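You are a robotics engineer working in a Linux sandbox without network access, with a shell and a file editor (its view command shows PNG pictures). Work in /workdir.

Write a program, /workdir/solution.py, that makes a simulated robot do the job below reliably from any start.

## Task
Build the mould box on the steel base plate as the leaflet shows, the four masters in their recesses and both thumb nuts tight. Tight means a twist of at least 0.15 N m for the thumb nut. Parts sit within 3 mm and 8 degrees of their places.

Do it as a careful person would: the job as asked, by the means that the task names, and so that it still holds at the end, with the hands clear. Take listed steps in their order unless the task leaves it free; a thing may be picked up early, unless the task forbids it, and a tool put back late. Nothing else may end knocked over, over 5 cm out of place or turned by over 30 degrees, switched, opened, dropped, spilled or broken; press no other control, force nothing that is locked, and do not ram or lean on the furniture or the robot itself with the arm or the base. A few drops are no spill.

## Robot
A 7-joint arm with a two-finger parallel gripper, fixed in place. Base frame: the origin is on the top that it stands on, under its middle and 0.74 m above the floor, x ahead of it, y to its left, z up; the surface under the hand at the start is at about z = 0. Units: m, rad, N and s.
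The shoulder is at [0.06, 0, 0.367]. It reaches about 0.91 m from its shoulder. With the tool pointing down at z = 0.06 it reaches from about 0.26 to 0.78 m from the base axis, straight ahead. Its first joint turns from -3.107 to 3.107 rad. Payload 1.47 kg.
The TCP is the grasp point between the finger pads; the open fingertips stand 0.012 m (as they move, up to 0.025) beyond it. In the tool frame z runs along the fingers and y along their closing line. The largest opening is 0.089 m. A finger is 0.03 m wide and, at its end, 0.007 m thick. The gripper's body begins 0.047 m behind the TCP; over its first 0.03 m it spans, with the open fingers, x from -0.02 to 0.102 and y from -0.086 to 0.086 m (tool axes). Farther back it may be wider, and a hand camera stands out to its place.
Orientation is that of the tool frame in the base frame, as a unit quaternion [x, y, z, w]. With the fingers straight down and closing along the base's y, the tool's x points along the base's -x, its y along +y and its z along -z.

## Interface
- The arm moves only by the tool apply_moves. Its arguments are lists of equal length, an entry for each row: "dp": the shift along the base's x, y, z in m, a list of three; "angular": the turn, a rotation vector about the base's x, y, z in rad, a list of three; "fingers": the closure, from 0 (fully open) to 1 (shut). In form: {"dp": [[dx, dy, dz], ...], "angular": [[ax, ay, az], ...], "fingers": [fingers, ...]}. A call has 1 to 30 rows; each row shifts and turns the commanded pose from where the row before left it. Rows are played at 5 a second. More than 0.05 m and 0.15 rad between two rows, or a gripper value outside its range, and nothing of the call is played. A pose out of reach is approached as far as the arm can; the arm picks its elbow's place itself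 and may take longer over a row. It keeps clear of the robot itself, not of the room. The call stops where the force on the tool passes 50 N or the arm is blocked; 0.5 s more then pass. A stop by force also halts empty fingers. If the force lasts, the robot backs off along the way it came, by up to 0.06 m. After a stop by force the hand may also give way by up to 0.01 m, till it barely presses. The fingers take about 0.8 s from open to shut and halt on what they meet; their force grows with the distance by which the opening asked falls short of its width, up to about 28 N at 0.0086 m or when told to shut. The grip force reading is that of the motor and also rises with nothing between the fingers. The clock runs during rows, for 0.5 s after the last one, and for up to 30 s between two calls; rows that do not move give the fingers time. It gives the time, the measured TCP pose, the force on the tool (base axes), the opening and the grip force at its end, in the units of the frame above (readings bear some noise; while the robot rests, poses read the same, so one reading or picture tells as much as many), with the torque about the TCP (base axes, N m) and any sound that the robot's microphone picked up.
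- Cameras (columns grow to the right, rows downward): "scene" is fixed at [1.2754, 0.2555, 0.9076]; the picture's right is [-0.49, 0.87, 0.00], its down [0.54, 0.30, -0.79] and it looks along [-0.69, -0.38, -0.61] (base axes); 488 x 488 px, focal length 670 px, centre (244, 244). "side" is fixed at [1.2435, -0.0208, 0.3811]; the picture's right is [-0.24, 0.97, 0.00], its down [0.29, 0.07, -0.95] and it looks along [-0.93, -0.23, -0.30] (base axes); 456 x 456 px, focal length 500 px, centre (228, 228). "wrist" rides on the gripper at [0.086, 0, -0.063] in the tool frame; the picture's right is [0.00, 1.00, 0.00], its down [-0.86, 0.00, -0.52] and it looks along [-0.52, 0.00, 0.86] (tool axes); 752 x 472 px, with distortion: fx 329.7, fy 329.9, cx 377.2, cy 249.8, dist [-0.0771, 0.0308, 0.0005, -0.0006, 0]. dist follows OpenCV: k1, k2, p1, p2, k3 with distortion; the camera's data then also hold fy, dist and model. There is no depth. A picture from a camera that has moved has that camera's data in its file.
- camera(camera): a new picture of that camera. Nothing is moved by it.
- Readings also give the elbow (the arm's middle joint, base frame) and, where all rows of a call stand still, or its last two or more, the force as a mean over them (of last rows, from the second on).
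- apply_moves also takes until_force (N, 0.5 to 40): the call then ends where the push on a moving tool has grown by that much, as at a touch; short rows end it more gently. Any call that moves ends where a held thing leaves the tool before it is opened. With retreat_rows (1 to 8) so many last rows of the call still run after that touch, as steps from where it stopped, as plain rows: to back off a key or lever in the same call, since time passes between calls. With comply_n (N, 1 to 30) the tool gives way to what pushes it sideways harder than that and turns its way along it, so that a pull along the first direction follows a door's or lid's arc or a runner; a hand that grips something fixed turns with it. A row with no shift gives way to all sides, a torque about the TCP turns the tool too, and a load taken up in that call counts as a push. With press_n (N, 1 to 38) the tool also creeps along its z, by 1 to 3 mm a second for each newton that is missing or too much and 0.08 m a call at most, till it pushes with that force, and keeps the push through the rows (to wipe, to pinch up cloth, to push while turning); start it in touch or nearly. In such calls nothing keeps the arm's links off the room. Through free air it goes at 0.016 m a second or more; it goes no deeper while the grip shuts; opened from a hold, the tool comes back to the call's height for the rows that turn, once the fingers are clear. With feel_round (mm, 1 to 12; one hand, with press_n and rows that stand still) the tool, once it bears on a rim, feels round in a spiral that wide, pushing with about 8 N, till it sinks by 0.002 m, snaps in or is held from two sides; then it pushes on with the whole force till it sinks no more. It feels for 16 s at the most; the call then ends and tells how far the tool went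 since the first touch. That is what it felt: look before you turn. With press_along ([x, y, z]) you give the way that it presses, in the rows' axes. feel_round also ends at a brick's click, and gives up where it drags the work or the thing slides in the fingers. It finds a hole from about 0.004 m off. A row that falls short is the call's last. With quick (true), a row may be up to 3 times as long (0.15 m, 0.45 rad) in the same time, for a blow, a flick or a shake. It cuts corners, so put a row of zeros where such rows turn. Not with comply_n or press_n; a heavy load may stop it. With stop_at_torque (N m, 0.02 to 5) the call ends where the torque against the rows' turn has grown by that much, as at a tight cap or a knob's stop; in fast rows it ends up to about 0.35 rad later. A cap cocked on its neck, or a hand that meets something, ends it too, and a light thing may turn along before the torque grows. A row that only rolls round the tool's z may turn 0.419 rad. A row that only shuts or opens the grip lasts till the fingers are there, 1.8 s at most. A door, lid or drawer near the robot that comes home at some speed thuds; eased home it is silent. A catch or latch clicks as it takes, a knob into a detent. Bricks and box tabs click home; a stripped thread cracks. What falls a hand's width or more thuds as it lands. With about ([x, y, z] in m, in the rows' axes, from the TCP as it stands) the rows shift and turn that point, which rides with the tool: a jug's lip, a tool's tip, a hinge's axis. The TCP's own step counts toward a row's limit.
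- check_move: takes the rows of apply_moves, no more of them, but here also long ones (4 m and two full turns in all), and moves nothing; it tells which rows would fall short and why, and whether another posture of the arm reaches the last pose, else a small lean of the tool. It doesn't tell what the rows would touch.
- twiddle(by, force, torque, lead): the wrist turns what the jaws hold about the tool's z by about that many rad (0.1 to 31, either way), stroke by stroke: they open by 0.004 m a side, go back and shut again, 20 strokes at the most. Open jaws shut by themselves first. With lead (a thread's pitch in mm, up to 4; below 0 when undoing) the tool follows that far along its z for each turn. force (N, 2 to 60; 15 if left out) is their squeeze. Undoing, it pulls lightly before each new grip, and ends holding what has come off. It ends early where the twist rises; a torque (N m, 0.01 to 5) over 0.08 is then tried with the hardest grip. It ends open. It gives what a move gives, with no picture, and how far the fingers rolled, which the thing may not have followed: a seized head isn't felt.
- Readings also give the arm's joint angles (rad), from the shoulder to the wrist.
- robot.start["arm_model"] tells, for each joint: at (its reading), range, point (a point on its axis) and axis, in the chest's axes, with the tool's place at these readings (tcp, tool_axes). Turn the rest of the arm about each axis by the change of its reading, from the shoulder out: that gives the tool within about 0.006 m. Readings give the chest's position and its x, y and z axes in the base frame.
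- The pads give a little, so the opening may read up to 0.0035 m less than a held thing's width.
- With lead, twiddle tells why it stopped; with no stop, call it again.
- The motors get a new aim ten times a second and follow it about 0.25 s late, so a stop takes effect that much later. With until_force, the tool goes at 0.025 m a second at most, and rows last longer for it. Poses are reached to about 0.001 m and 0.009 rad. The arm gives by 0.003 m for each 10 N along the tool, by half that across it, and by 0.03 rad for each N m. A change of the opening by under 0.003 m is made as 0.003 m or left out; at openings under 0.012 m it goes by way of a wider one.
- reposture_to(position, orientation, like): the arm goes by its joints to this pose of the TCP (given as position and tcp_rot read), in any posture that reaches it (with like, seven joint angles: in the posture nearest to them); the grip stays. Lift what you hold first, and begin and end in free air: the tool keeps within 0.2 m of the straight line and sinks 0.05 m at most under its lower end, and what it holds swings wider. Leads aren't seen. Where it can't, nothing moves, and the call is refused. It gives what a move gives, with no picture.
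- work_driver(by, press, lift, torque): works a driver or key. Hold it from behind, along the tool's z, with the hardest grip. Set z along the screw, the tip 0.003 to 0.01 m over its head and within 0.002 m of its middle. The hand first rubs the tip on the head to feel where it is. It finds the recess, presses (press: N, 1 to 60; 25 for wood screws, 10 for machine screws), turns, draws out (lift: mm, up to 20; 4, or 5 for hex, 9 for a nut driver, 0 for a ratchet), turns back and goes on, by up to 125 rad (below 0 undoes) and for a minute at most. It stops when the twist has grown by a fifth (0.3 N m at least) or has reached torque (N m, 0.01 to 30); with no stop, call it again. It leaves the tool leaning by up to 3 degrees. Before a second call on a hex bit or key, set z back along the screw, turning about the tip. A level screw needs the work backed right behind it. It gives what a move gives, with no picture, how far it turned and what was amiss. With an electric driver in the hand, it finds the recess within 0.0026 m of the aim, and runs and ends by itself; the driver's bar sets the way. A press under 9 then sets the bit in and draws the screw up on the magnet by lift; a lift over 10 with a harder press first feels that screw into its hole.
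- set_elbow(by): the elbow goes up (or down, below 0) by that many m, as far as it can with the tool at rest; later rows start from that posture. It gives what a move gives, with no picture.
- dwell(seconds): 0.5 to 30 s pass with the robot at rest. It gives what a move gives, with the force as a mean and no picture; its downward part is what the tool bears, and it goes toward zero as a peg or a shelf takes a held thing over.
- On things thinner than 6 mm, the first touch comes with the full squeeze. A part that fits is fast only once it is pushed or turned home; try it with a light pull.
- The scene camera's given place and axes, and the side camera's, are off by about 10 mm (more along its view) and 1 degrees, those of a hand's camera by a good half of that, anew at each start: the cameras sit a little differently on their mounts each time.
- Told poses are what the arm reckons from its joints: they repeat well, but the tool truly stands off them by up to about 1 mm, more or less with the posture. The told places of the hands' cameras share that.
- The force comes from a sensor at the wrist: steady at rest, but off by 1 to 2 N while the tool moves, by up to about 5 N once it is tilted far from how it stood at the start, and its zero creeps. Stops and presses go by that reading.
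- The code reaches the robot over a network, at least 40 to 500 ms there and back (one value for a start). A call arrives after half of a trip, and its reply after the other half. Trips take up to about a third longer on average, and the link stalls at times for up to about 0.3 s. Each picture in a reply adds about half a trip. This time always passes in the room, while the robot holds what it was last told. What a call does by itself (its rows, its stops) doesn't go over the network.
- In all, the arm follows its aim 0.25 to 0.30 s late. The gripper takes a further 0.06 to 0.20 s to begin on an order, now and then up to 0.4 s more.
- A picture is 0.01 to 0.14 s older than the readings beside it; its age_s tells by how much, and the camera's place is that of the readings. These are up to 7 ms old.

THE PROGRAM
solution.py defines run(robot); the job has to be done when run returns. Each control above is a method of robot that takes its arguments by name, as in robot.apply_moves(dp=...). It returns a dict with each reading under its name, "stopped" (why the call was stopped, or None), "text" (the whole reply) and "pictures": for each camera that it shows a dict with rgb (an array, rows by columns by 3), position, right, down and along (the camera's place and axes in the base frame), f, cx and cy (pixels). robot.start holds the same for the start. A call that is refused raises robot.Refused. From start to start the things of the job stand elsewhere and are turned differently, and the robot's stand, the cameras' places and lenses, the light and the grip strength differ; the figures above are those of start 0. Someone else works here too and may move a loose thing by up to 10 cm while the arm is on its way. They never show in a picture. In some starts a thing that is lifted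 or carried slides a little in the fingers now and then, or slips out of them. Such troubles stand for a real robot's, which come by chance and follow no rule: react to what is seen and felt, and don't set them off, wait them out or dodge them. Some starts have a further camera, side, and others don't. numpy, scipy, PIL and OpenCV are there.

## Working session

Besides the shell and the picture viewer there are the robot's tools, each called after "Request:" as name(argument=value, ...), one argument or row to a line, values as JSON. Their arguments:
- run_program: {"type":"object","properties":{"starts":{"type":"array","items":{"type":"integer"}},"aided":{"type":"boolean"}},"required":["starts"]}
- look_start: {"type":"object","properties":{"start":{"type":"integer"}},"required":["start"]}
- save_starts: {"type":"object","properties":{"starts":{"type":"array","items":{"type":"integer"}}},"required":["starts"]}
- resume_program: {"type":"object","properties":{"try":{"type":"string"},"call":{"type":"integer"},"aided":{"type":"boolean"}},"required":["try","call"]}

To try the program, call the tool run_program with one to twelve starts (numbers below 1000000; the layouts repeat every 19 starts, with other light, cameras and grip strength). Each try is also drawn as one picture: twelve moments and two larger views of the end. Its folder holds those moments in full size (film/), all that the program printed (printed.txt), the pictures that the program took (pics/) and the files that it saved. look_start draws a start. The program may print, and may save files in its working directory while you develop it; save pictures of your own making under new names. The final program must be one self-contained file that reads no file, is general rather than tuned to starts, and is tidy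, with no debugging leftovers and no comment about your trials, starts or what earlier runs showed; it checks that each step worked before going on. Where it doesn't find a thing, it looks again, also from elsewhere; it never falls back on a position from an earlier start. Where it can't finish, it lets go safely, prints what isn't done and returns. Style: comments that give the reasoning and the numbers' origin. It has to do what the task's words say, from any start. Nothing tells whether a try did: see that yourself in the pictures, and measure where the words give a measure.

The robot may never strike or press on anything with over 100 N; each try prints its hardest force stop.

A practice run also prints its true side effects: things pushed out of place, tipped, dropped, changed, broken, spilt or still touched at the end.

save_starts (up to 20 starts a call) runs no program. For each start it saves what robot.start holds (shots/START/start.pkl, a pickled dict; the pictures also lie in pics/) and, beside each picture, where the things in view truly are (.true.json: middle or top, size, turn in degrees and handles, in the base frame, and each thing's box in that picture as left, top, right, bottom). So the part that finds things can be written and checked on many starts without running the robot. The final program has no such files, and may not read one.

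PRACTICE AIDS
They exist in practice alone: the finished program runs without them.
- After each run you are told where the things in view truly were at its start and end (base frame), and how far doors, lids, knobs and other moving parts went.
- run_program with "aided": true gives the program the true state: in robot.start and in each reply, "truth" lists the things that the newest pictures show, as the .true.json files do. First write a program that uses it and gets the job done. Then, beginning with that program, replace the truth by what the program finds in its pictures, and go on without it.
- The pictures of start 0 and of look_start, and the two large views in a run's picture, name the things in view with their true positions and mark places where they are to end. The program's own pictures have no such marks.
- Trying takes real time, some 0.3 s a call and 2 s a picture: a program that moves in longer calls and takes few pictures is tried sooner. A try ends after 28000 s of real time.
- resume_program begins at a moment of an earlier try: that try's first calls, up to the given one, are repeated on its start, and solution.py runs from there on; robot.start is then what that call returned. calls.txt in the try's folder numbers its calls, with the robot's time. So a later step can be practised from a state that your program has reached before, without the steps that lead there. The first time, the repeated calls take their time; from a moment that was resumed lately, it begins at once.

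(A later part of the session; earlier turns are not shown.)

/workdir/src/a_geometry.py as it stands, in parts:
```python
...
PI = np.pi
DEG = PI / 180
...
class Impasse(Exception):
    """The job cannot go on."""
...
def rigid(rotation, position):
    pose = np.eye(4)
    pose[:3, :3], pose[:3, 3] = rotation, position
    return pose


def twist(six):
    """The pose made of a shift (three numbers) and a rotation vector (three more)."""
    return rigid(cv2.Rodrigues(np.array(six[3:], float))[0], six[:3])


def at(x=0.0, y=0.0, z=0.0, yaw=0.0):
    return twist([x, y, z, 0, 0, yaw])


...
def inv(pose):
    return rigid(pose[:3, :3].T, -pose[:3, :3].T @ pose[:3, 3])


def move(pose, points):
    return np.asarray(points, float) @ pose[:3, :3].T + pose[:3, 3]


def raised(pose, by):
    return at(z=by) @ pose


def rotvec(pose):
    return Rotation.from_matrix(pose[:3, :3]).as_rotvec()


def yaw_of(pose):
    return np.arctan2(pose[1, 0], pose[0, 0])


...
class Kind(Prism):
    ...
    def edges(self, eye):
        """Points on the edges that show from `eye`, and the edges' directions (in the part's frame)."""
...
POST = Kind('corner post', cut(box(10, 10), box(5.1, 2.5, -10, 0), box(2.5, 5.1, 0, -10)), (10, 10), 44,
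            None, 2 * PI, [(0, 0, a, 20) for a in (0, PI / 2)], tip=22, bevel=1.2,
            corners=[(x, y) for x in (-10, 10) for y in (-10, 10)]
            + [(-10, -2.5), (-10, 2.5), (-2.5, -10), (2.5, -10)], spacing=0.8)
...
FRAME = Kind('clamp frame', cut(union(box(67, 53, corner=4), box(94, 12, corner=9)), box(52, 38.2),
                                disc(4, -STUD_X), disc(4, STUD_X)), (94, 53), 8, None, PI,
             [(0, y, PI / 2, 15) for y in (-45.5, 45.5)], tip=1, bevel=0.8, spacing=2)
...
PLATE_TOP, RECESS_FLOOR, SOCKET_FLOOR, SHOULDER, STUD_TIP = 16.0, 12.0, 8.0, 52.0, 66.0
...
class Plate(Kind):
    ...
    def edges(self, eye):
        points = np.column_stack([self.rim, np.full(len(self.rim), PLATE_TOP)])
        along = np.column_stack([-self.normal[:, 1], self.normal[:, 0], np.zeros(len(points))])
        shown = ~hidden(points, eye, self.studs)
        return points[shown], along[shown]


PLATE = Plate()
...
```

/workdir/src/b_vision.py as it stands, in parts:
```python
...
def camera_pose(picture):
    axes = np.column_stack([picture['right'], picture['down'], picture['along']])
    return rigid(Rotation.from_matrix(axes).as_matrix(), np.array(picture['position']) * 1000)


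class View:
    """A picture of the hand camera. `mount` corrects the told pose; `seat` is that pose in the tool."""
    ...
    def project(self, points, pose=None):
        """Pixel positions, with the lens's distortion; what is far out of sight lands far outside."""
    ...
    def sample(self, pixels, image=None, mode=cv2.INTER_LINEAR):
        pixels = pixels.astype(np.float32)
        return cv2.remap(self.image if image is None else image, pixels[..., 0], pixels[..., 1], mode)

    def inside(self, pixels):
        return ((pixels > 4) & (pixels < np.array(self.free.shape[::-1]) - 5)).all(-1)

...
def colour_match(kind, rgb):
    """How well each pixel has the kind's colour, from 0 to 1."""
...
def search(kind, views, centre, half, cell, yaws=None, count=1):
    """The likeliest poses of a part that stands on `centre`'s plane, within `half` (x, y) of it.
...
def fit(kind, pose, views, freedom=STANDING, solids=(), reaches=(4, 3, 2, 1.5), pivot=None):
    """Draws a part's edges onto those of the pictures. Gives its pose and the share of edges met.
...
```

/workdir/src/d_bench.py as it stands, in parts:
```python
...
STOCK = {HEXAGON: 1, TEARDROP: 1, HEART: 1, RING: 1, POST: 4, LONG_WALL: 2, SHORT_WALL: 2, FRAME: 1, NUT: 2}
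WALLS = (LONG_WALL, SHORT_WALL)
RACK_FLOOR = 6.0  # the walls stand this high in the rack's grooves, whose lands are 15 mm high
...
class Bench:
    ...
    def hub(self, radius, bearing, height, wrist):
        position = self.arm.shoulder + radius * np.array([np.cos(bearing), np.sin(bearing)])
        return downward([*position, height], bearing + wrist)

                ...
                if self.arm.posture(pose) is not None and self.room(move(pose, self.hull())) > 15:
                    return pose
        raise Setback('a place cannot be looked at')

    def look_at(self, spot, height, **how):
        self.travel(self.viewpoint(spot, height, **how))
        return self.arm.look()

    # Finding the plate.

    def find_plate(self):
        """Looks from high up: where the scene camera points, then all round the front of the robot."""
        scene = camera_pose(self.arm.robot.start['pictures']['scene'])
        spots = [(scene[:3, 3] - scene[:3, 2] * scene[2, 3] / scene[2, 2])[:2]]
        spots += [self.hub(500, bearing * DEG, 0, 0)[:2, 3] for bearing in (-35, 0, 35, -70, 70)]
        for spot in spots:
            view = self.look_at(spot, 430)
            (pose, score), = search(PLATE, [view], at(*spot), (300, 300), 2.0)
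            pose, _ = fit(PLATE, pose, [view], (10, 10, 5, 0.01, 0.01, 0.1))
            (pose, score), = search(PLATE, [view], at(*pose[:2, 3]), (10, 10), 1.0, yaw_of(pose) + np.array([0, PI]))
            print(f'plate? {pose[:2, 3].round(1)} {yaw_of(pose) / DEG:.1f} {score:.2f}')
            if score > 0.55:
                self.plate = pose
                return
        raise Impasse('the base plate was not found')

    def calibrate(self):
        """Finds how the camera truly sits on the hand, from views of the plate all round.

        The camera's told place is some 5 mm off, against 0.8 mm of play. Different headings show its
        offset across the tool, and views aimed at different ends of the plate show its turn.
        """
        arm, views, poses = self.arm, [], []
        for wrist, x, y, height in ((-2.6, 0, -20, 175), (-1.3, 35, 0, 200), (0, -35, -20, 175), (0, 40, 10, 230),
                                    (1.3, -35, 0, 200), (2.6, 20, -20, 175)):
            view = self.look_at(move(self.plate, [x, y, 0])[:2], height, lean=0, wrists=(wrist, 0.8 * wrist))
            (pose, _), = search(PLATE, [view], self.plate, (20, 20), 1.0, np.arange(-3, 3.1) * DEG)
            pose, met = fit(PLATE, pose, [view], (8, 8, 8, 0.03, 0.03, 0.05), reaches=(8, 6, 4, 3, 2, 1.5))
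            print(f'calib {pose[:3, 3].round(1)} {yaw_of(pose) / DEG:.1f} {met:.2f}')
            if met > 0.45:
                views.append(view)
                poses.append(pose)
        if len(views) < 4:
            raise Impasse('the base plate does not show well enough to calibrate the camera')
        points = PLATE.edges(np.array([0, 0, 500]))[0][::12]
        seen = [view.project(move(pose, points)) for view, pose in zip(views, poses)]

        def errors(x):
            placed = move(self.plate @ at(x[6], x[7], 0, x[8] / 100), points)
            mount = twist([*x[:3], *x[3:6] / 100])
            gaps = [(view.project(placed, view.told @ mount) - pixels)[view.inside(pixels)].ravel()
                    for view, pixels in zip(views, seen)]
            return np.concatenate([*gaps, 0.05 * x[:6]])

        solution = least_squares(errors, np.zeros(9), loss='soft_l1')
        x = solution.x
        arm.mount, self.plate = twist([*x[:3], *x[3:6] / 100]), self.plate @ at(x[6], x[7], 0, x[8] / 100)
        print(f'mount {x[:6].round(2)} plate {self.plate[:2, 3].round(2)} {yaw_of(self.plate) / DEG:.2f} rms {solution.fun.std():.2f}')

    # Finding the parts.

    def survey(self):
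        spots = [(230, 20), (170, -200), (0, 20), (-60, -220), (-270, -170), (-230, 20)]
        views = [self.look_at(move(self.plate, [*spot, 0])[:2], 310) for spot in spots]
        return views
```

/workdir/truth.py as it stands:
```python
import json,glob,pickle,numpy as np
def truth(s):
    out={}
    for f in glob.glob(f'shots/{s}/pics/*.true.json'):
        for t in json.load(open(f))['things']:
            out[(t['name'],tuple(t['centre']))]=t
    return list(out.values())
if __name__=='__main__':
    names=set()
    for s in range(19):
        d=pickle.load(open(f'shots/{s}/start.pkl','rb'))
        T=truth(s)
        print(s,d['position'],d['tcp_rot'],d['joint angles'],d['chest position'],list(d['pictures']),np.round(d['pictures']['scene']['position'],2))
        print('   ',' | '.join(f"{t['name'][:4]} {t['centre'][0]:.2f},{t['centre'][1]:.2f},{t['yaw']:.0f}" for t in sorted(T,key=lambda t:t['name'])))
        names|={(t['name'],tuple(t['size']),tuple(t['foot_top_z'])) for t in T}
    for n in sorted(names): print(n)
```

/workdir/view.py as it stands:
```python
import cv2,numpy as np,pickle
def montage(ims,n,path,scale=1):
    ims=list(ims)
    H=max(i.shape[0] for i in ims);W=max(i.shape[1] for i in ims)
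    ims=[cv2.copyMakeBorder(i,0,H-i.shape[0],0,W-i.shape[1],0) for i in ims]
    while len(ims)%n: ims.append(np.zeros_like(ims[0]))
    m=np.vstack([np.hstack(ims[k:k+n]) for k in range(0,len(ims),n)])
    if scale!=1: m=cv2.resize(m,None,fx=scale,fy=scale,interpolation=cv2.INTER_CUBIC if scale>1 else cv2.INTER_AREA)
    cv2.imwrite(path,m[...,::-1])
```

View /workdir/start0/pics/000_scene.png

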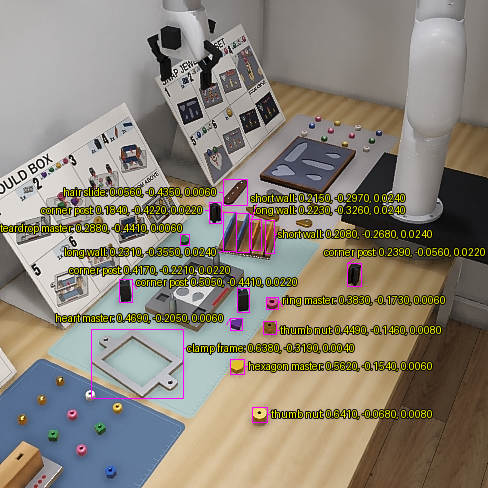

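```bash
cd /workdir && cat runs/005_start5/printed.txt; cat runs/005_start0/printed.txt; cat runs/005_start3/printed.txt; ls runs/005_start5/pics runs/005_start0; cat > load.py <<'E'
import pickle,glob,os
exec(open('/workdir/src/a_geometry.py').read()+open('/workdir/src/b_vision.py').read()+open('/workdir/src/c_arm.py').read())
from view import montage
def pictures(run):
    start,log=pickle.load(open(f'{run}/log.pkl','rb'))
    files=sorted(glob.glob(f'{run}/pics/*_wrist.png'))[1:]
    out=[];w=start['gripper_width']*1000;k=0
    for i,(name,kw,r) in enumerate(log):
        if isinstance(r,dict):
            if 'gripper_width' in r: w=r['gripper_width']*1000
            if r.get('pictures') and 'wrist' in r['pictures']:
                p=dict(r['pictures']['wrist']); p['rgb']=cv2.imread(files[k])[...,::-1].copy(); p['w']=w; p['call']=i; p['file']=files[k]; k+=1; out.append(p)
    T=rigid(Rotation.from_quat(start['tcp_rot']).as_matrix(),np.array(start['position'])*1000)
    return start,log,out,inv(T)@camera_pose(start['pictures']['wrist'])
E
python3 -c "
exec(open('load.py').read())
s,l,P,seat=pictures('runs/005_start5')
montage([p['rgb'] for p in P],3,'pics/a.png',0.7)
"
```

```text
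plate? [535.3 210.4] -134.2 0.74
calib [518.3 207.5   1.7] -134.3 0.33
calib [532.2 202.7  11.3] -133.4 0.56
calib [528.3 209.    3. ] -134.3 0.29
calib [539.2 212.7  12.6] -134.1 0.75
calib [530.9 221.3  12.8] -134.2 0.71
calib [520.5 215.7   6.6] -134.0 0.42
real 61 cpu 7
Traceback (most recent call last):
  File "solution.py", line 789, in run
    try: _run(Rec())
         ~~~~^^^^^^^
  File "solution.py", line 765, in run
    bench.calibrate()
    ~~~~~~~~~~~~~~~^^
  File "solution.py", line 737, in calibrate
    raise Impasse('the base plate does not show well enough to calibrate the camera')
<run_path>.Impasse: the base plate does not show well enough to calibrate the camera
plate? [ 414.8 -323.5] -179.4 1.01
calib [ 427.4 -316.6    3.5] -179.3 0.84
calib [ 417.5 -318.3    3.1] -179.2 0.84
calib [ 418.  -330.2    3.9] -179.3 0.80
calib [ 416.1 -328.6    3.4] -179.2 0.82
calib [ 427.5 -333.     3.5] -179.3 0.88
calib [ 432.3 -323.4    3.4] -179.1 0.81
mount [-6.36 -2.98  1.91  0.17 -0.9   1.01] plate [ 423.88 -324.54] 179.99 rms 0.27
real 108 cpu 8
plate? [ 563.3 -101.1] -45.0 0.97
calib [ 570.1 -110.5   -1.6] -45.1 0.82
calib [ 570.9 -104.    -1.2] -45.1 0.79
calib [ 564.7 -102.    -1.8] -45.2 0.79
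calib [ 5.646e+02 -1.017e+02 -3.000e-01] -45.1 0.79
calib [ 560.4 -107.5   -1.4] -45.2 0.83
calib [ 565.  -111.8   -1.9] -45.1 0.77
mount [ 3.65  0.62 -2.69  0.97  0.44 -0.06] plate [ 566.19 -106.84] -44.98 rms 0.22
real 113 cpu 7
runs/005_start0:
calls.txt
film
film.png
log.pkl
pics
printed.txt
solution.py

runs/005_start5/pics:
000_scene.json
000_scene.png
000_side.json
000_side.png
000_wrist.json
000_wrist.png
007_wrist.json
007_wrist.png
014_wrist.json
014_wrist.png
020_wrist.json
020_wrist.png
026_wrist.json
026_wrist.png
032_wrist.json
032_wrist.png
038_wrist.json
038_wrist.png
044_wrist.json
044_wrist.png
```

View /workdir/pics/a.png

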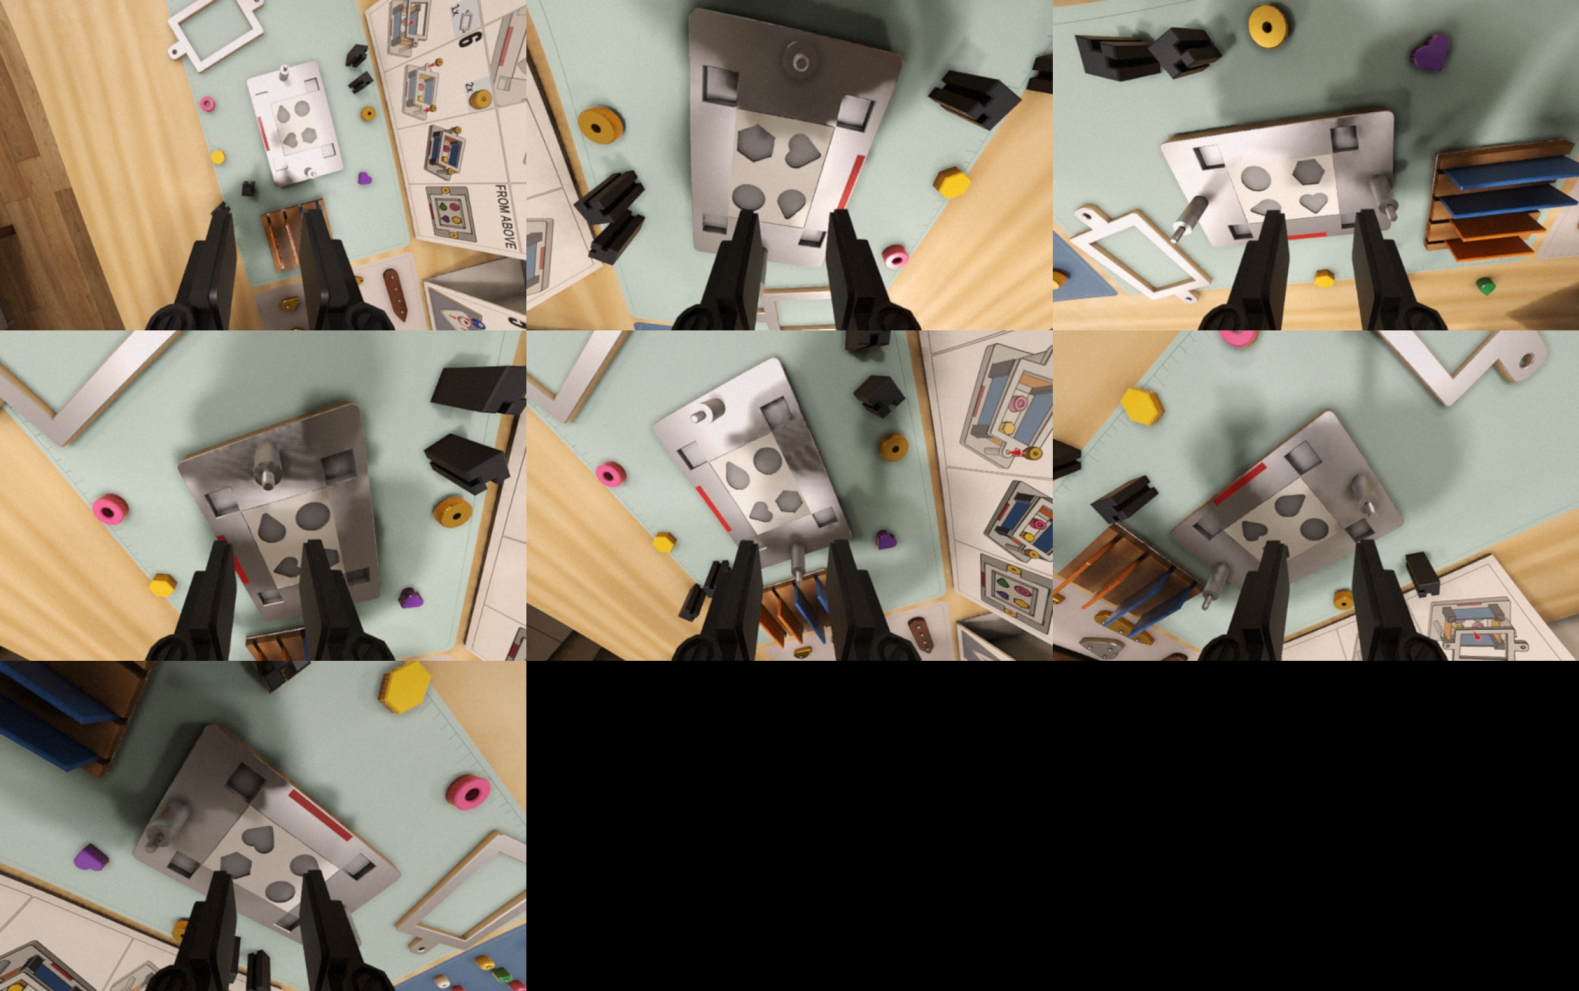

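```bash
cd /workdir && python3 - <<'E'
import re
s=open('src/d_bench.py').read()
i=s.index("    # Finding the plate.")
j=s.index("    # Finding the parts.")
new='''    # Finding the plate.

    def find_plate(self):
        """Looks from high up: where the scene camera points, then all round the front of the robot."""
        scene = camera_pose(self.arm.robot.start['pictures']['scene'])
        spots = [(scene[:3, 3] - scene[:3, 2] * scene[2, 3] / scene[2, 2])[:2]]
        spots += [self.hub(500, bearing * DEG, 0, 0)[:2, 3] for bearing in (-35, 0, 35, -70, 70)]
        for spot in spots:
            view = self.look_at(spot, 430)
            (pose, _), = search(PLATE, [view], at(*spot), (300, 300), 2.0)
            pose, met = max((sight_plate(view, pose @ at(yaw=turn), 12) for turn in (0, PI)), key=lambda f: f[1])
            print(f'plate? {pose[:3, 3].round(1)} {yaw_of(pose) / DEG:.1f} {met:.2f}')  # DEBUG
            if met > 0.5:
                self.plate = at(*pose[:2, 3], 0, yaw_of(pose))
                return
        raise Impasse('the base plate was not found')

    def calibrate(self):
        """Finds how the camera truly sits on the hand, from views of the plate all round.

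        The camera's told place is some 5 mm off, against 0.8 mm of play. Different headings show its
        offset across the tool, and views aimed at different ends of the plate show its turn.
        """
        views = [self.look_at(move(self.plate, [x, y, 0])[:2], height, lean=0, wrists=(wrist, 0.8 * wrist))
                 for wrist, x, y, height in ((-2.6, 0, -20, 175), (-1.3, 35, 0, 200), (0, -35, -20, 175),
                                             (0, 40, 10, 230), (1.3, -35, 0, 200), (2.6, 20, -20, 175))]
        fits = [sight_plate(view, self.plate, 36) for view in views]
        for _ in range(2):
            print('calib', [round(float(met), 2) for _, met in fits])  # DEBUG
            good = [(view, pose) for view, (pose, met) in zip(views, fits) if met > 0.55]
            if len(good) < 3:
                raise Impasse('the base plate does not show well enough to calibrate the camera')
            self.arm.mount, self.plate = solve_mount(good, self.plate)
            for view in views:
                view.pose = view.told @ self.arm.mount
            fits = [fit(PLATE, self.plate, [view], AFLOAT) for view in views]

'''
s=s[:i]+new+s[j:]
open('src/d_bench.py','w').write(s)
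s=open('src/b_vision.py').read()
s+='''

AFLOAT = (8, 8, 8, 0.03, 0.03, 0.05)  # how far anything may seem off to a camera that is not calibrated


def sight_plate(view, guess, half):
    """Finds the plate before calibration, when it may seem up to 20 mm nearer or farther than it is."""
    tries = [search(PLATE, [view], raised(guess, rise), (half, half), 1.5, np.arange(-4, 4.1, 2) * DEG)[0]
             for rise in range(-20, 21, 5)]
    pose, score = max(tries, key=lambda found: found[1])
    pose, met = fit(PLATE, pose, [view], AFLOAT, reaches=(8, 6, 4, 3, 2, 1.5))
    red = colour_match(PLATE, view.sample(view.project(move(pose, [[(x, -57.4, PLATE_TOP) for x in range(-25, 26, 2)]]))))
    return pose, met + 0.05 * red.mean()


def solve_mount(sightings, plate):
    """The camera's correction and the plate's pose that best explain (view, seeming pose) pairs."""
    points = PLATE.edges(np.array([0, 0, 500]))[0][::12]
    seen = [(view, view.project(move(pose, points))) for view, pose in sightings]

    def unpack(x):
        return twist([*x[:3], *x[3:6] / 100]), plate @ at(x[6], x[7], 0, x[8] / 100)

    def errors(x):
        mount, pose = unpack(x)
        gaps = [(view.project(move(pose, points), view.told @ mount) - pixels)[view.inside(pixels)].ravel()
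                for view, pixels in seen]
        return np.concatenate([*gaps, 0.05 * x[:6]])

    solution = least_squares(errors, np.zeros(9), loss='soft_l1')
    print(f'mount {solution.x[:6].round(2)} plate {unpack(solution.x)[1][:2, 3].round(2)} rms {solution.fun.std():.2f}')  # DEBUG
    return unpack(solution.x)
'''
open('src/b_vision.py','w').write(s)
E
cat > t3.py <<'E'
import sys,time
exec(open('load.py').read()+open('src/d_bench.py').read())
for run in sys.argv[1:]:
    s,l,P,seat=pictures(run)
    it=iter(P)
    class B(Bench):
        def __init__(b):
            class A: pass
            b.arm=A(); b.arm.mount=np.eye(4); b.arm.robot=A(); b.arm.robot.start=s; b.arm.shoulder=np.array([60,0.])
        def look_at(b,*a,**k):
            p=next(it); return View(p,b.arm.mount,seat,p['w'])
    b=B(); t=time.time(); b.find_plate(); print(time.time()-t); b.calibrate(); print(time.time()-t)
E
python3 t3.py runs/005_start5 runs/005_start0 runs/005_start3
```

```text
plate? [534.2 210.4  16.7] -134.3 0.85
4.4342873096466064
calib [0.79, 0.86, 0.71, 0.8, 0.76, 0.81]
mount [ 0.1   3.09 16.61  0.56 -1.23  1.27] plate [529.72 211.6 ] rms 0.31
calib [0.75, 0.84, 0.68, 0.76, 0.72, 0.77]
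mount [ 0.16  3.08 16.61  0.55 -1.26  1.3 ] plate [529.71 211.6 ] rms 0.31
8.208255767822266
plate? [ 413.7 -324.5    1.2] -179.4 0.92
4.602848291397095
calib [0.89, 0.88, 0.84, 0.87, 0.93, 0.86]
mount [-6.35 -2.99  1.91  0.17 -0.9   1.01] plate [ 423.88 -324.54] rms 0.27
calib [0.85, 0.88, 0.8, 0.84, 0.89, 0.86]
mount [-6.39 -2.97  1.93  0.17 -0.88  0.98] plate [ 423.87 -324.54] rms 0.26
8.17566180229187
plate? [ 563.3 -101.1   -1.7] -45.0 0.87
4.706726312637329
calib [0.87, 0.84, 0.84, 0.81, 0.87, 0.83]
mount [ 3.66  0.63 -2.69  0.97  0.43 -0.07] plate [ 566.19 -106.84] rms 0.22
calib [0.83, 0.83, 0.8, 0.82, 0.83, 0.78]
mount [ 3.62  0.61 -2.7   0.96  0.45 -0.05] plate [ 566.19 -106.84] rms 0.21
8.173800706863403
```

```bash
cd /workdir && sed -i 's/for rise in range(-20, 21, 5)\]/for rise in range(-30, 31, 5)]/; s/may seem up to 20 mm nearer/may seem up to 30 mm nearer/' src/b_vision.py && cat > t4.py <<'E'
import sys,time,copy
exec(open('load.py').read()+open('src/d_bench.py').read())
from truth import truth
for run in sys.argv[1:]:
    s,l,P,seat=pictures(run)
    it=iter(P); VS=[]
    class B(Bench):
        def __init__(b):
            class A: pass
            b.arm=A(); b.arm.mount=np.eye(4); b.arm.robot=A(); b.arm.robot.start=s; b.arm.shoulder=np.array([60,0.])
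        def look_at(b,*a,**k):
            p=next(it); v=View(p,b.arm.mount,seat,p['w']); VS.append(v); return v
    b=B(); b.find_plate(); b.calibrate()
    VS[0].pose=VS[0].told@b.arm.mount
    print({k:v for k,v in P[0].items() if k in('f','fy','cx','cy','dist')})
    for v in VS:
        p,m=fit(PLATE,b.plate,[v],AFLOAT); d=inv(b.plate)@p
        p2,m2=fit(PLATE,b.plate,[v],(5,5,5,1e-4,1e-4,.1)); d2=inv(b.plate)@p2
        print(d[:3,3].round(2),(rotvec(d)/DEG).round(2),round(m,2),'|',d2[:3,3].round(2),round(yaw_of(d2)/DEG,2),round(m2,2))
E
python3 t4.py runs/005_start5 runs/005_start0 runs/005_start3; python3 -c "
from truth import truth
for s in (5,0,3):
  print([ (t['name'],t['centre'],t['yaw']) for t in truth(s) if 'plate' in t['name'] or 'frame' in t['name']])"
```

```text
plate? [534.2 210.4  16.7] -134.3 0.85
calib [0.79, 0.86, 0.71, 0.8, 0.76, 0.81]
mount [ 0.1   3.09 16.61  0.56 -1.23  1.27] plate [529.72 211.6 ] rms 0.31
calib [0.75, 0.84, 0.68, 0.76, 0.72, 0.77]
mount [ 0.16  3.08 16.61  0.55 -1.26  1.3 ] plate [529.71 211.6 ] rms 0.31
{'f': 329.7, 'cx': 377.2, 'cy': 249.8, 'fy': 329.9, 'dist': array([-0.0771,  0.0308,  0.0005, -0.0006,  0.    ])}
[-0.05 -0.45  0.12] [-0.59 -0.06 -0.02] 0.8 | [-0.08 -0.32 -0.13] -0.02 0.79
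[ 0.18 -0.07  0.21] [ 0.36 -0.2  -0.09] 0.75 | [ 0.14 -0.08  0.16] -0.06 0.73
[0.14 0.02 0.16] [-0.06  0.    0.2 ] 0.84 | [0.14 0.05 0.19] 0.19 0.83
[-0.5  -0.09  0.21] [0.09 0.01 0.01] 0.68 | [-0.49 -0.09  0.19] 0.01 0.68
[ 0.2  -0.15 -0.46] [-0.33  0.05 -0.04] 0.76 | [ 0.19 -0.07 -0.4 ] -0.02 0.76
[ 0.2   0.24 -0.33] [ 0.2  -0.15 -0.11] 0.72 | [ 0.11  0.11 -0.2 ] -0.11 0.72
[0.17 0.06 0.37] [-0.08 -0.22 -0.06] 0.77 | [0.13 0.17 0.25] 0.04 0.77
plate? [ 413.7 -324.5    1.2] -179.4 0.92
calib [0.89, 0.88, 0.84, 0.87, 0.93, 0.86]
mount [-6.35 -2.99  1.91  0.17 -0.9   1.01] plate [ 423.88 -324.54] rms 0.27
calib [0.85, 0.88, 0.8, 0.84, 0.89, 0.86]
mount [-6.39 -2.97  1.93  0.17 -0.88  0.98] plate [ 423.87 -324.54] rms 0.26
{'f': 329.7, 'cx': 377.2, 'cy': 249.8, 'fy': 329.9, 'dist': array([-0.0771,  0.0308,  0.0005, -0.0006,  0.    ])}
[-0.2  -0.65  0.15] [-0.13 -0.3  -0.01] 0.87 | [-0.36 -0.65 -0.27] -0.03 0.86
[-0.15 -0.03  0.1 ] [ 0.36  0.05 -0.08] 0.85 | [-0.08 -0.06  0.2 ] -0.05 0.84
[-0.    0.07 -0.21] [-0.25  0.02  0.04] 0.88 | [ 0.06  0.22 -0.08] 0.02 0.87
[-0.26 -0.04  0.44] [ 0.06  0.07 -0.06] 0.8 | [-0.21 -0.05  0.39] -0.05 0.8
[ 0.05 -0.05  0.12] [-0.42 -0.19  0.03] 0.84 | [-0.01  0.18  0.4 ] -0.01 0.83
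[-0.22  0.13  0.13] [-0.09  0.05 -0.03] 0.89 | [-0.17  0.17  0.05] -0.03 0.89
[ 0.19 -0.07 -0.12] [-0.08 -0.08  0.08] 0.86 | [ 0.12  0.04 -0.25] 0.12 0.86
plate? [ 563.3 -101.1   -1.7] -45.0 0.87
calib [0.87, 0.84, 0.84, 0.81, 0.87, 0.83]
mount [ 3.66  0.63 -2.69  0.97  0.43 -0.07] plate [ 566.19 -106.84] rms 0.22
calib [0.83, 0.83, 0.8, 0.82, 0.83, 0.78]
mount [ 3.62  0.61 -2.7   0.96  0.45 -0.05] plate [ 566.19 -106.84] rms 0.21
{'f': 329.7, 'cx': 377.2, 'cy': 249.8, 'fy': 329.9, 'dist': array([-0.0771,  0.0308,  0.0005, -0.0006,  0.    ])}
[0.3  0.02 1.28] [ 0.11 -0.1  -0.  ] 0.82 | [ 0.29 -0.    1.27] -0.01 0.82
[ 0.03  0.01 -0.23] [-0.26  0.11  0.02] 0.83 | [ 0.06  0.2  -0.43] -0.02 0.82
[ 0.15 -0.06  0.13] [ 0.01 -0.08  0.04] 0.83 | [ 0.11 -0.05  0.08] 0.06 0.83
[0.08 0.14 0.27] [ 0.09 -0.05 -0.01] 0.8 | [0.08 0.12 0.24] -0.01 0.79
[ 0.38 -0.05  0.53] [-0.03 -0.19  0.02] 0.82 | [ 0.19 -0.08  0.35] 0.0 0.81
[-0.21 -0.18  0.05] [-0.31 -0.   -0.06] 0.83 | [-0.25  0.02  0.2 ] -0.05 0.82
[ 0.07  0.14 -0.14] [0.01 0.07 0.  ] 0.78 | [ 0.08  0.14 -0.14] 0.0 0.77
[('clamp frame', [0.609, 0.415, 0.004], 150.0), ('moulding base plate', [0.53, 0.211, 0.033], -135.0)]
[('clamp frame', [0.638, -0.319, 0.004], -100.0)]
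[('clamp frame', [0.459, 0.054, 0.004], 47.0), ('moulding base plate', [0.566, -0.107, 0.033], -45.0)]
```

```bash
cd /workdir && cat > t5.py <<'E'
import sys,time,copy,re
exec(open('load.py').read()+open('src/d_bench.py').read())
from truth import truth
def prep(run):
    f=f'{run}/prep.pkl'
    s,l,P,seat=pictures(run)
    if not os.path.exists(f):
        it=iter(P)
        class B(Bench):
            def __init__(b):
                class A: pass
                b.arm=A(); b.arm.mount=np.eye(4); b.arm.robot=A(); b.arm.robot.start=s; b.arm.shoulder=np.array([60,0.])
            def look_at(b,*a,**k):
                p=next(it); return View(p,b.arm.mount,seat,p['w'])
        b=B(); b.find_plate(); b.calibrate(); pickle.dump((b.arm.mount,b.plate),open(f,'wb'))
    mount,plate=pickle.load(open(f,'rb'))
    return [View(p,mount,seat,p['w']) for p in P],plate,truth(int(re.search(r'start(\d+)',run)[1])%19)
if __name__=='__main__':
  for run in sys.argv[1:]:
    V,plate,T=prep(run)
    for kind,n in STOCK.items():
        t=time.time()
        c=plate@at(0,-90,RACK_FLOOR*(kind in WALLS))
        F=search(kind,V[7:13],c,(400,260),1.5 if kind is FRAME else 1.0,count=n+3)
        t=time.time()-t
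        out=[]
        for p,sc in F:
            q,met=fit(kind,p,V[1:13])
            d=min([np.linalg.norm(np.array(x['centre'][:2])*1000-q[:2,3]) for x in T if x['name']==kind.name],default=999)
            out.append(f'{sc:.2f}/{met:.2f}/{d:.1f}')
        print(kind.name,round(t,1),' '.join(out))
E
python3 t5.py runs/005_start0 runs/005_start3; python3 -c "
exec(open('load.py').read())
s,l,P,seat=pictures('runs/005_start3')
montage([p['rgb'] for p in P[7:13]],3,'pics/a.png',0.7)
"
```

```text
plate? [ 413.7 -324.5    1.2] -179.4 0.92
calib [0.89, 0.88, 0.84, 0.87, 0.93, 0.86]
mount [-6.35 -2.99  1.91  0.17 -0.9   1.01] plate [ 423.88 -324.54] rms 0.27
calib [0.85, 0.88, 0.8, 0.84, 0.89, 0.86]
mount [-6.39 -2.97  1.93  0.17 -0.88  0.98] plate [ 423.87 -324.54] rms 0.26
hexagon master 1.7 0.99/0.70/0.6 0.87/0.66/535.9 0.83/0.46/118.8 0.80/0.49/468.8
teardrop master 4.8 1.23/0.90/1.0 0.75/0.31/517.7 0.66/0.27/472.5 0.64/0.26/507.5
heart master 4.8 1.11/0.82/0.5 0.63/0.24/122.4 0.62/0.40/296.6 0.58/0.54/271.6
ring master 1.0 1.24/0.82/0.5 0.72/0.31/433.8 0.65/0.38/280.4 0.60/0.41/70.9
corner post 3.0 1.02/0.84/0.5 0.97/0.85/0.5 0.91/0.86/0.4 0.89/0.82/0.9 0.76/0.09/142.9 0.70/0.20/161.8 0.64/0.08/131.2
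long wall 7.4 0.97/0.52/0.8 0.94/0.56/0.9 0.89/0.22/358.2 0.86/0.34/237.1 0.84/0.17/298.9
short wall 10.0 1.02/0.47/0.8 0.92/0.30/0.9 0.92/0.21/10.7 0.91/0.48/31.8 0.88/0.32/254.3
clamp frame 8.5 1.29/0.74/0.9 0.60/0.16/213.3 0.58/0.17/600.4 0.55/0.15/244.6
thumb nut 1.5 1.12/0.80/1.2 0.93/0.75/1.2 0.93/0.45/422.1 0.72/0.27/356.8 0.70/0.29/73.8
plate? [ 563.3 -101.1   -1.7] -45.0 0.87
calib [0.87, 0.84, 0.84, 0.81, 0.87, 0.83]
mount [ 3.66  0.63 -2.69  0.97  0.43 -0.07] plate [ 566.19 -106.84] rms 0.22
calib [0.83, 0.83, 0.8, 0.82, 0.83, 0.78]
mount [ 3.62  0.61 -2.7   0.96  0.45 -0.05] plate [ 566.19 -106.84] rms 0.21
hexagon master 2.0 1.12/0.70/0.4 0.90/0.54/378.7 0.86/0.52/360.4 0.85/0.46/314.1
teardrop master 5.6 1.21/0.85/1.0 0.81/0.34/535.3 0.70/0.31/202.1 0.70/0.40/480.6
heart master 4.9 1.17/0.85/0.7 0.58/0.42/168.8 0.58/0.30/114.8 0.58/0.46/482.1
ring master 1.1 0.97/0.78/0.3 0.86/0.44/398.0 0.79/0.34/490.2 0.78/0.47/473.1
corner post 4.0 1.01/0.83/0.2 1.00/0.77/0.4 0.98/0.81/0.4 0.90/0.80/0.3 0.61/0.12/491.8 0.60/0.13/434.6 0.60/0.10/427.0
long wall 9.0 1.10/0.64/1.0 1.07/0.59/0.6 0.83/0.22/274.2 0.81/0.25/337.0 0.81/0.24/162.6
short wall 7.6 1.17/0.61/1.0 1.14/0.61/0.1 0.90/0.59/32.0 0.89/0.58/61.3 0.82/0.18/18.1
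clamp frame 5.2 1.23/0.61/0.2 0.59/0.16/123.3 0.58/0.14/577.4 0.57/0.18/90.9
thumb nut 1.6 1.03/0.80/0.5 0.99/0.36/644.1 0.94/0.72/0.6 0.85/0.29/577.5 0.82/0.21/300.2
```

View /workdir/pics/a.png

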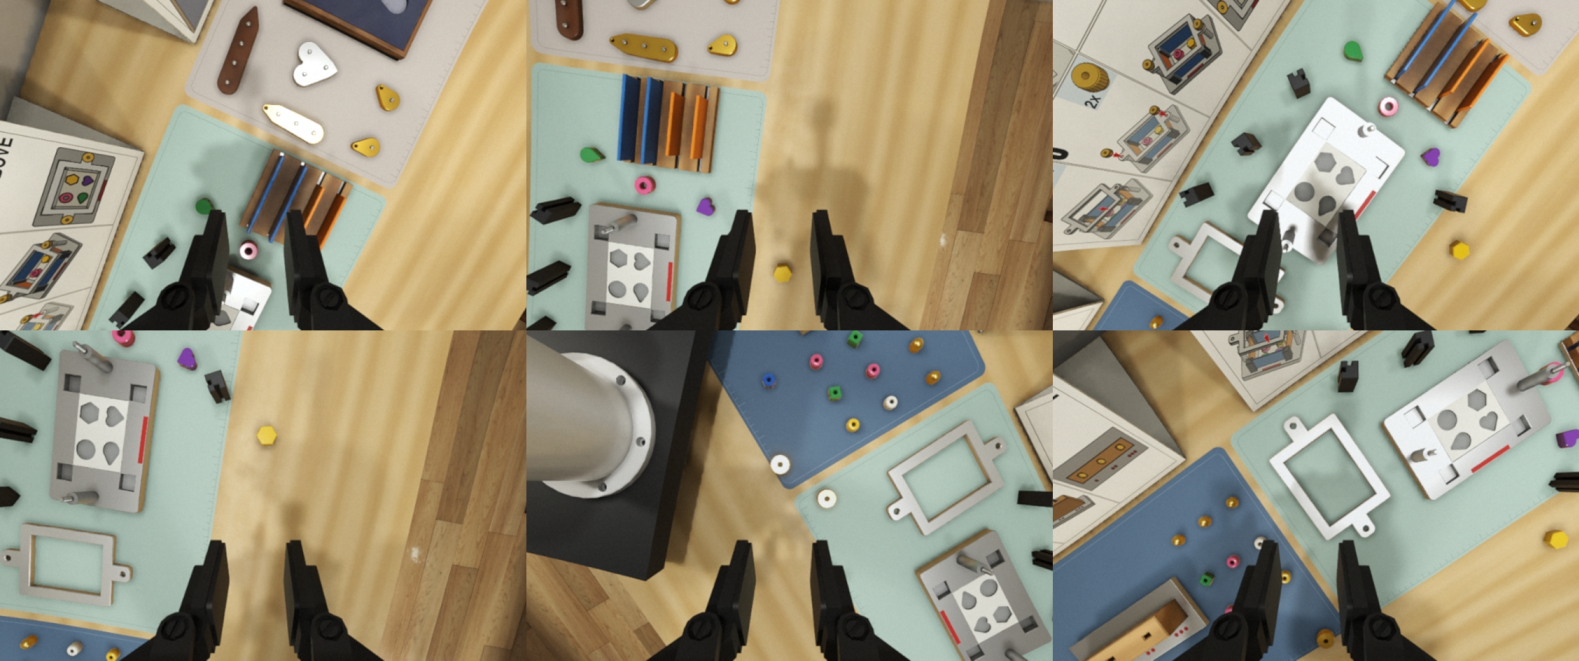

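```bash
cd /workdir && cat > t6.py <<'E'
exec(open('t5.py').read().split("if __name__")[0])
for run in sys.argv[1:]:
    V,plate,T=prep(run)
    for p,sc in search(POST,V[7:13],plate@at(0,-90),(400,260),1.0,count=4):
        t=min([x for x in T if x['name']==POST.name],key=lambda x:np.linalg.norm(np.array(x['centre'][:2])*1000-p[:2,3]))
        print(t['yaw'],round(yaw_of(p)/DEG),[(round(yaw_of(q)/DEG),round(m,3)) for q,m in (fit(POST,p@at(yaw=k*PI/2),V) for k in range(4))])
names={k.name for k in STOCK}
for s in range(19):
    T=truth(s); o=[]
    for a in T:
        if a['name'] in names:
            for b in T:
                if b['name'] not in names and 'plate' not in b['name']:
                    d=np.linalg.norm(np.array(a['centre'][:2])-b['centre'][:2])*1000
                    if d<65: o.append((a['name'],b['name'],round(d)))
    print(s,o)
print({t['name'] for s in range(19) for t in truth(s)})
E
python3 t6.py runs/005_start0 runs/005_start3 | sed 's/np.float64//g'
```

```text
33.0 36 [(33, (0.832)), (123, (0.717)), (-147, (0.547)), (-57, (0.641))]
-179.0 -180 [(-178, (0.849)), (-88, (0.812)), (2, (0.667)), (92, (0.717))]
39.0 36 [(39, (0.875)), (129, (0.779)), (-141, (0.691)), (-51, (0.796))]
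153.0 156 [(153, (0.805)), (-117, (0.777)), (-27, (0.691)), (63, (0.742))]
-109.0 -109 [(-109, (0.845)), (-19, (0.789)), (72, (0.673)), (161, (0.748))]
-167.0 -165 [(-167, (0.784)), (-77, (0.673)), (13, (0.524)), (103, (0.593))]
105.0 107 [(105, (0.814)), (-165, (0.733)), (-75, (0.579)), (15, (0.651))]
-65.0 -69 [(-65, (0.799)), (25, (0.689)), (115, (0.625)), (-155, (0.747))]
0 []
1 []
2 []
3 []
4 []
5 []
6 []
7 []
8 [('long wall', 'wall rack', 15), ('long wall', 'wall rack', 45), ('short wall', 'wall rack', 45), ('short wall', 'wall rack', 15)]
9 []
10 []
11 []
12 []
13 []
14 []
15 []
16 []
17 [('long wall', 'wall rack', 15), ('long wall', 'wall rack', 45), ('short wall', 'wall rack', 45), ('short wall', 'wall rack', 15)]
18 []
{'clamp frame', 'teardrop master', 'mould box leaflet', 'heart master', 'short wall', 'corner post', 'thumb nut', 'hair slide', 'hexagon master', 'ring master', 'wall rack', 'long wall', 'moulding base plate'}
```

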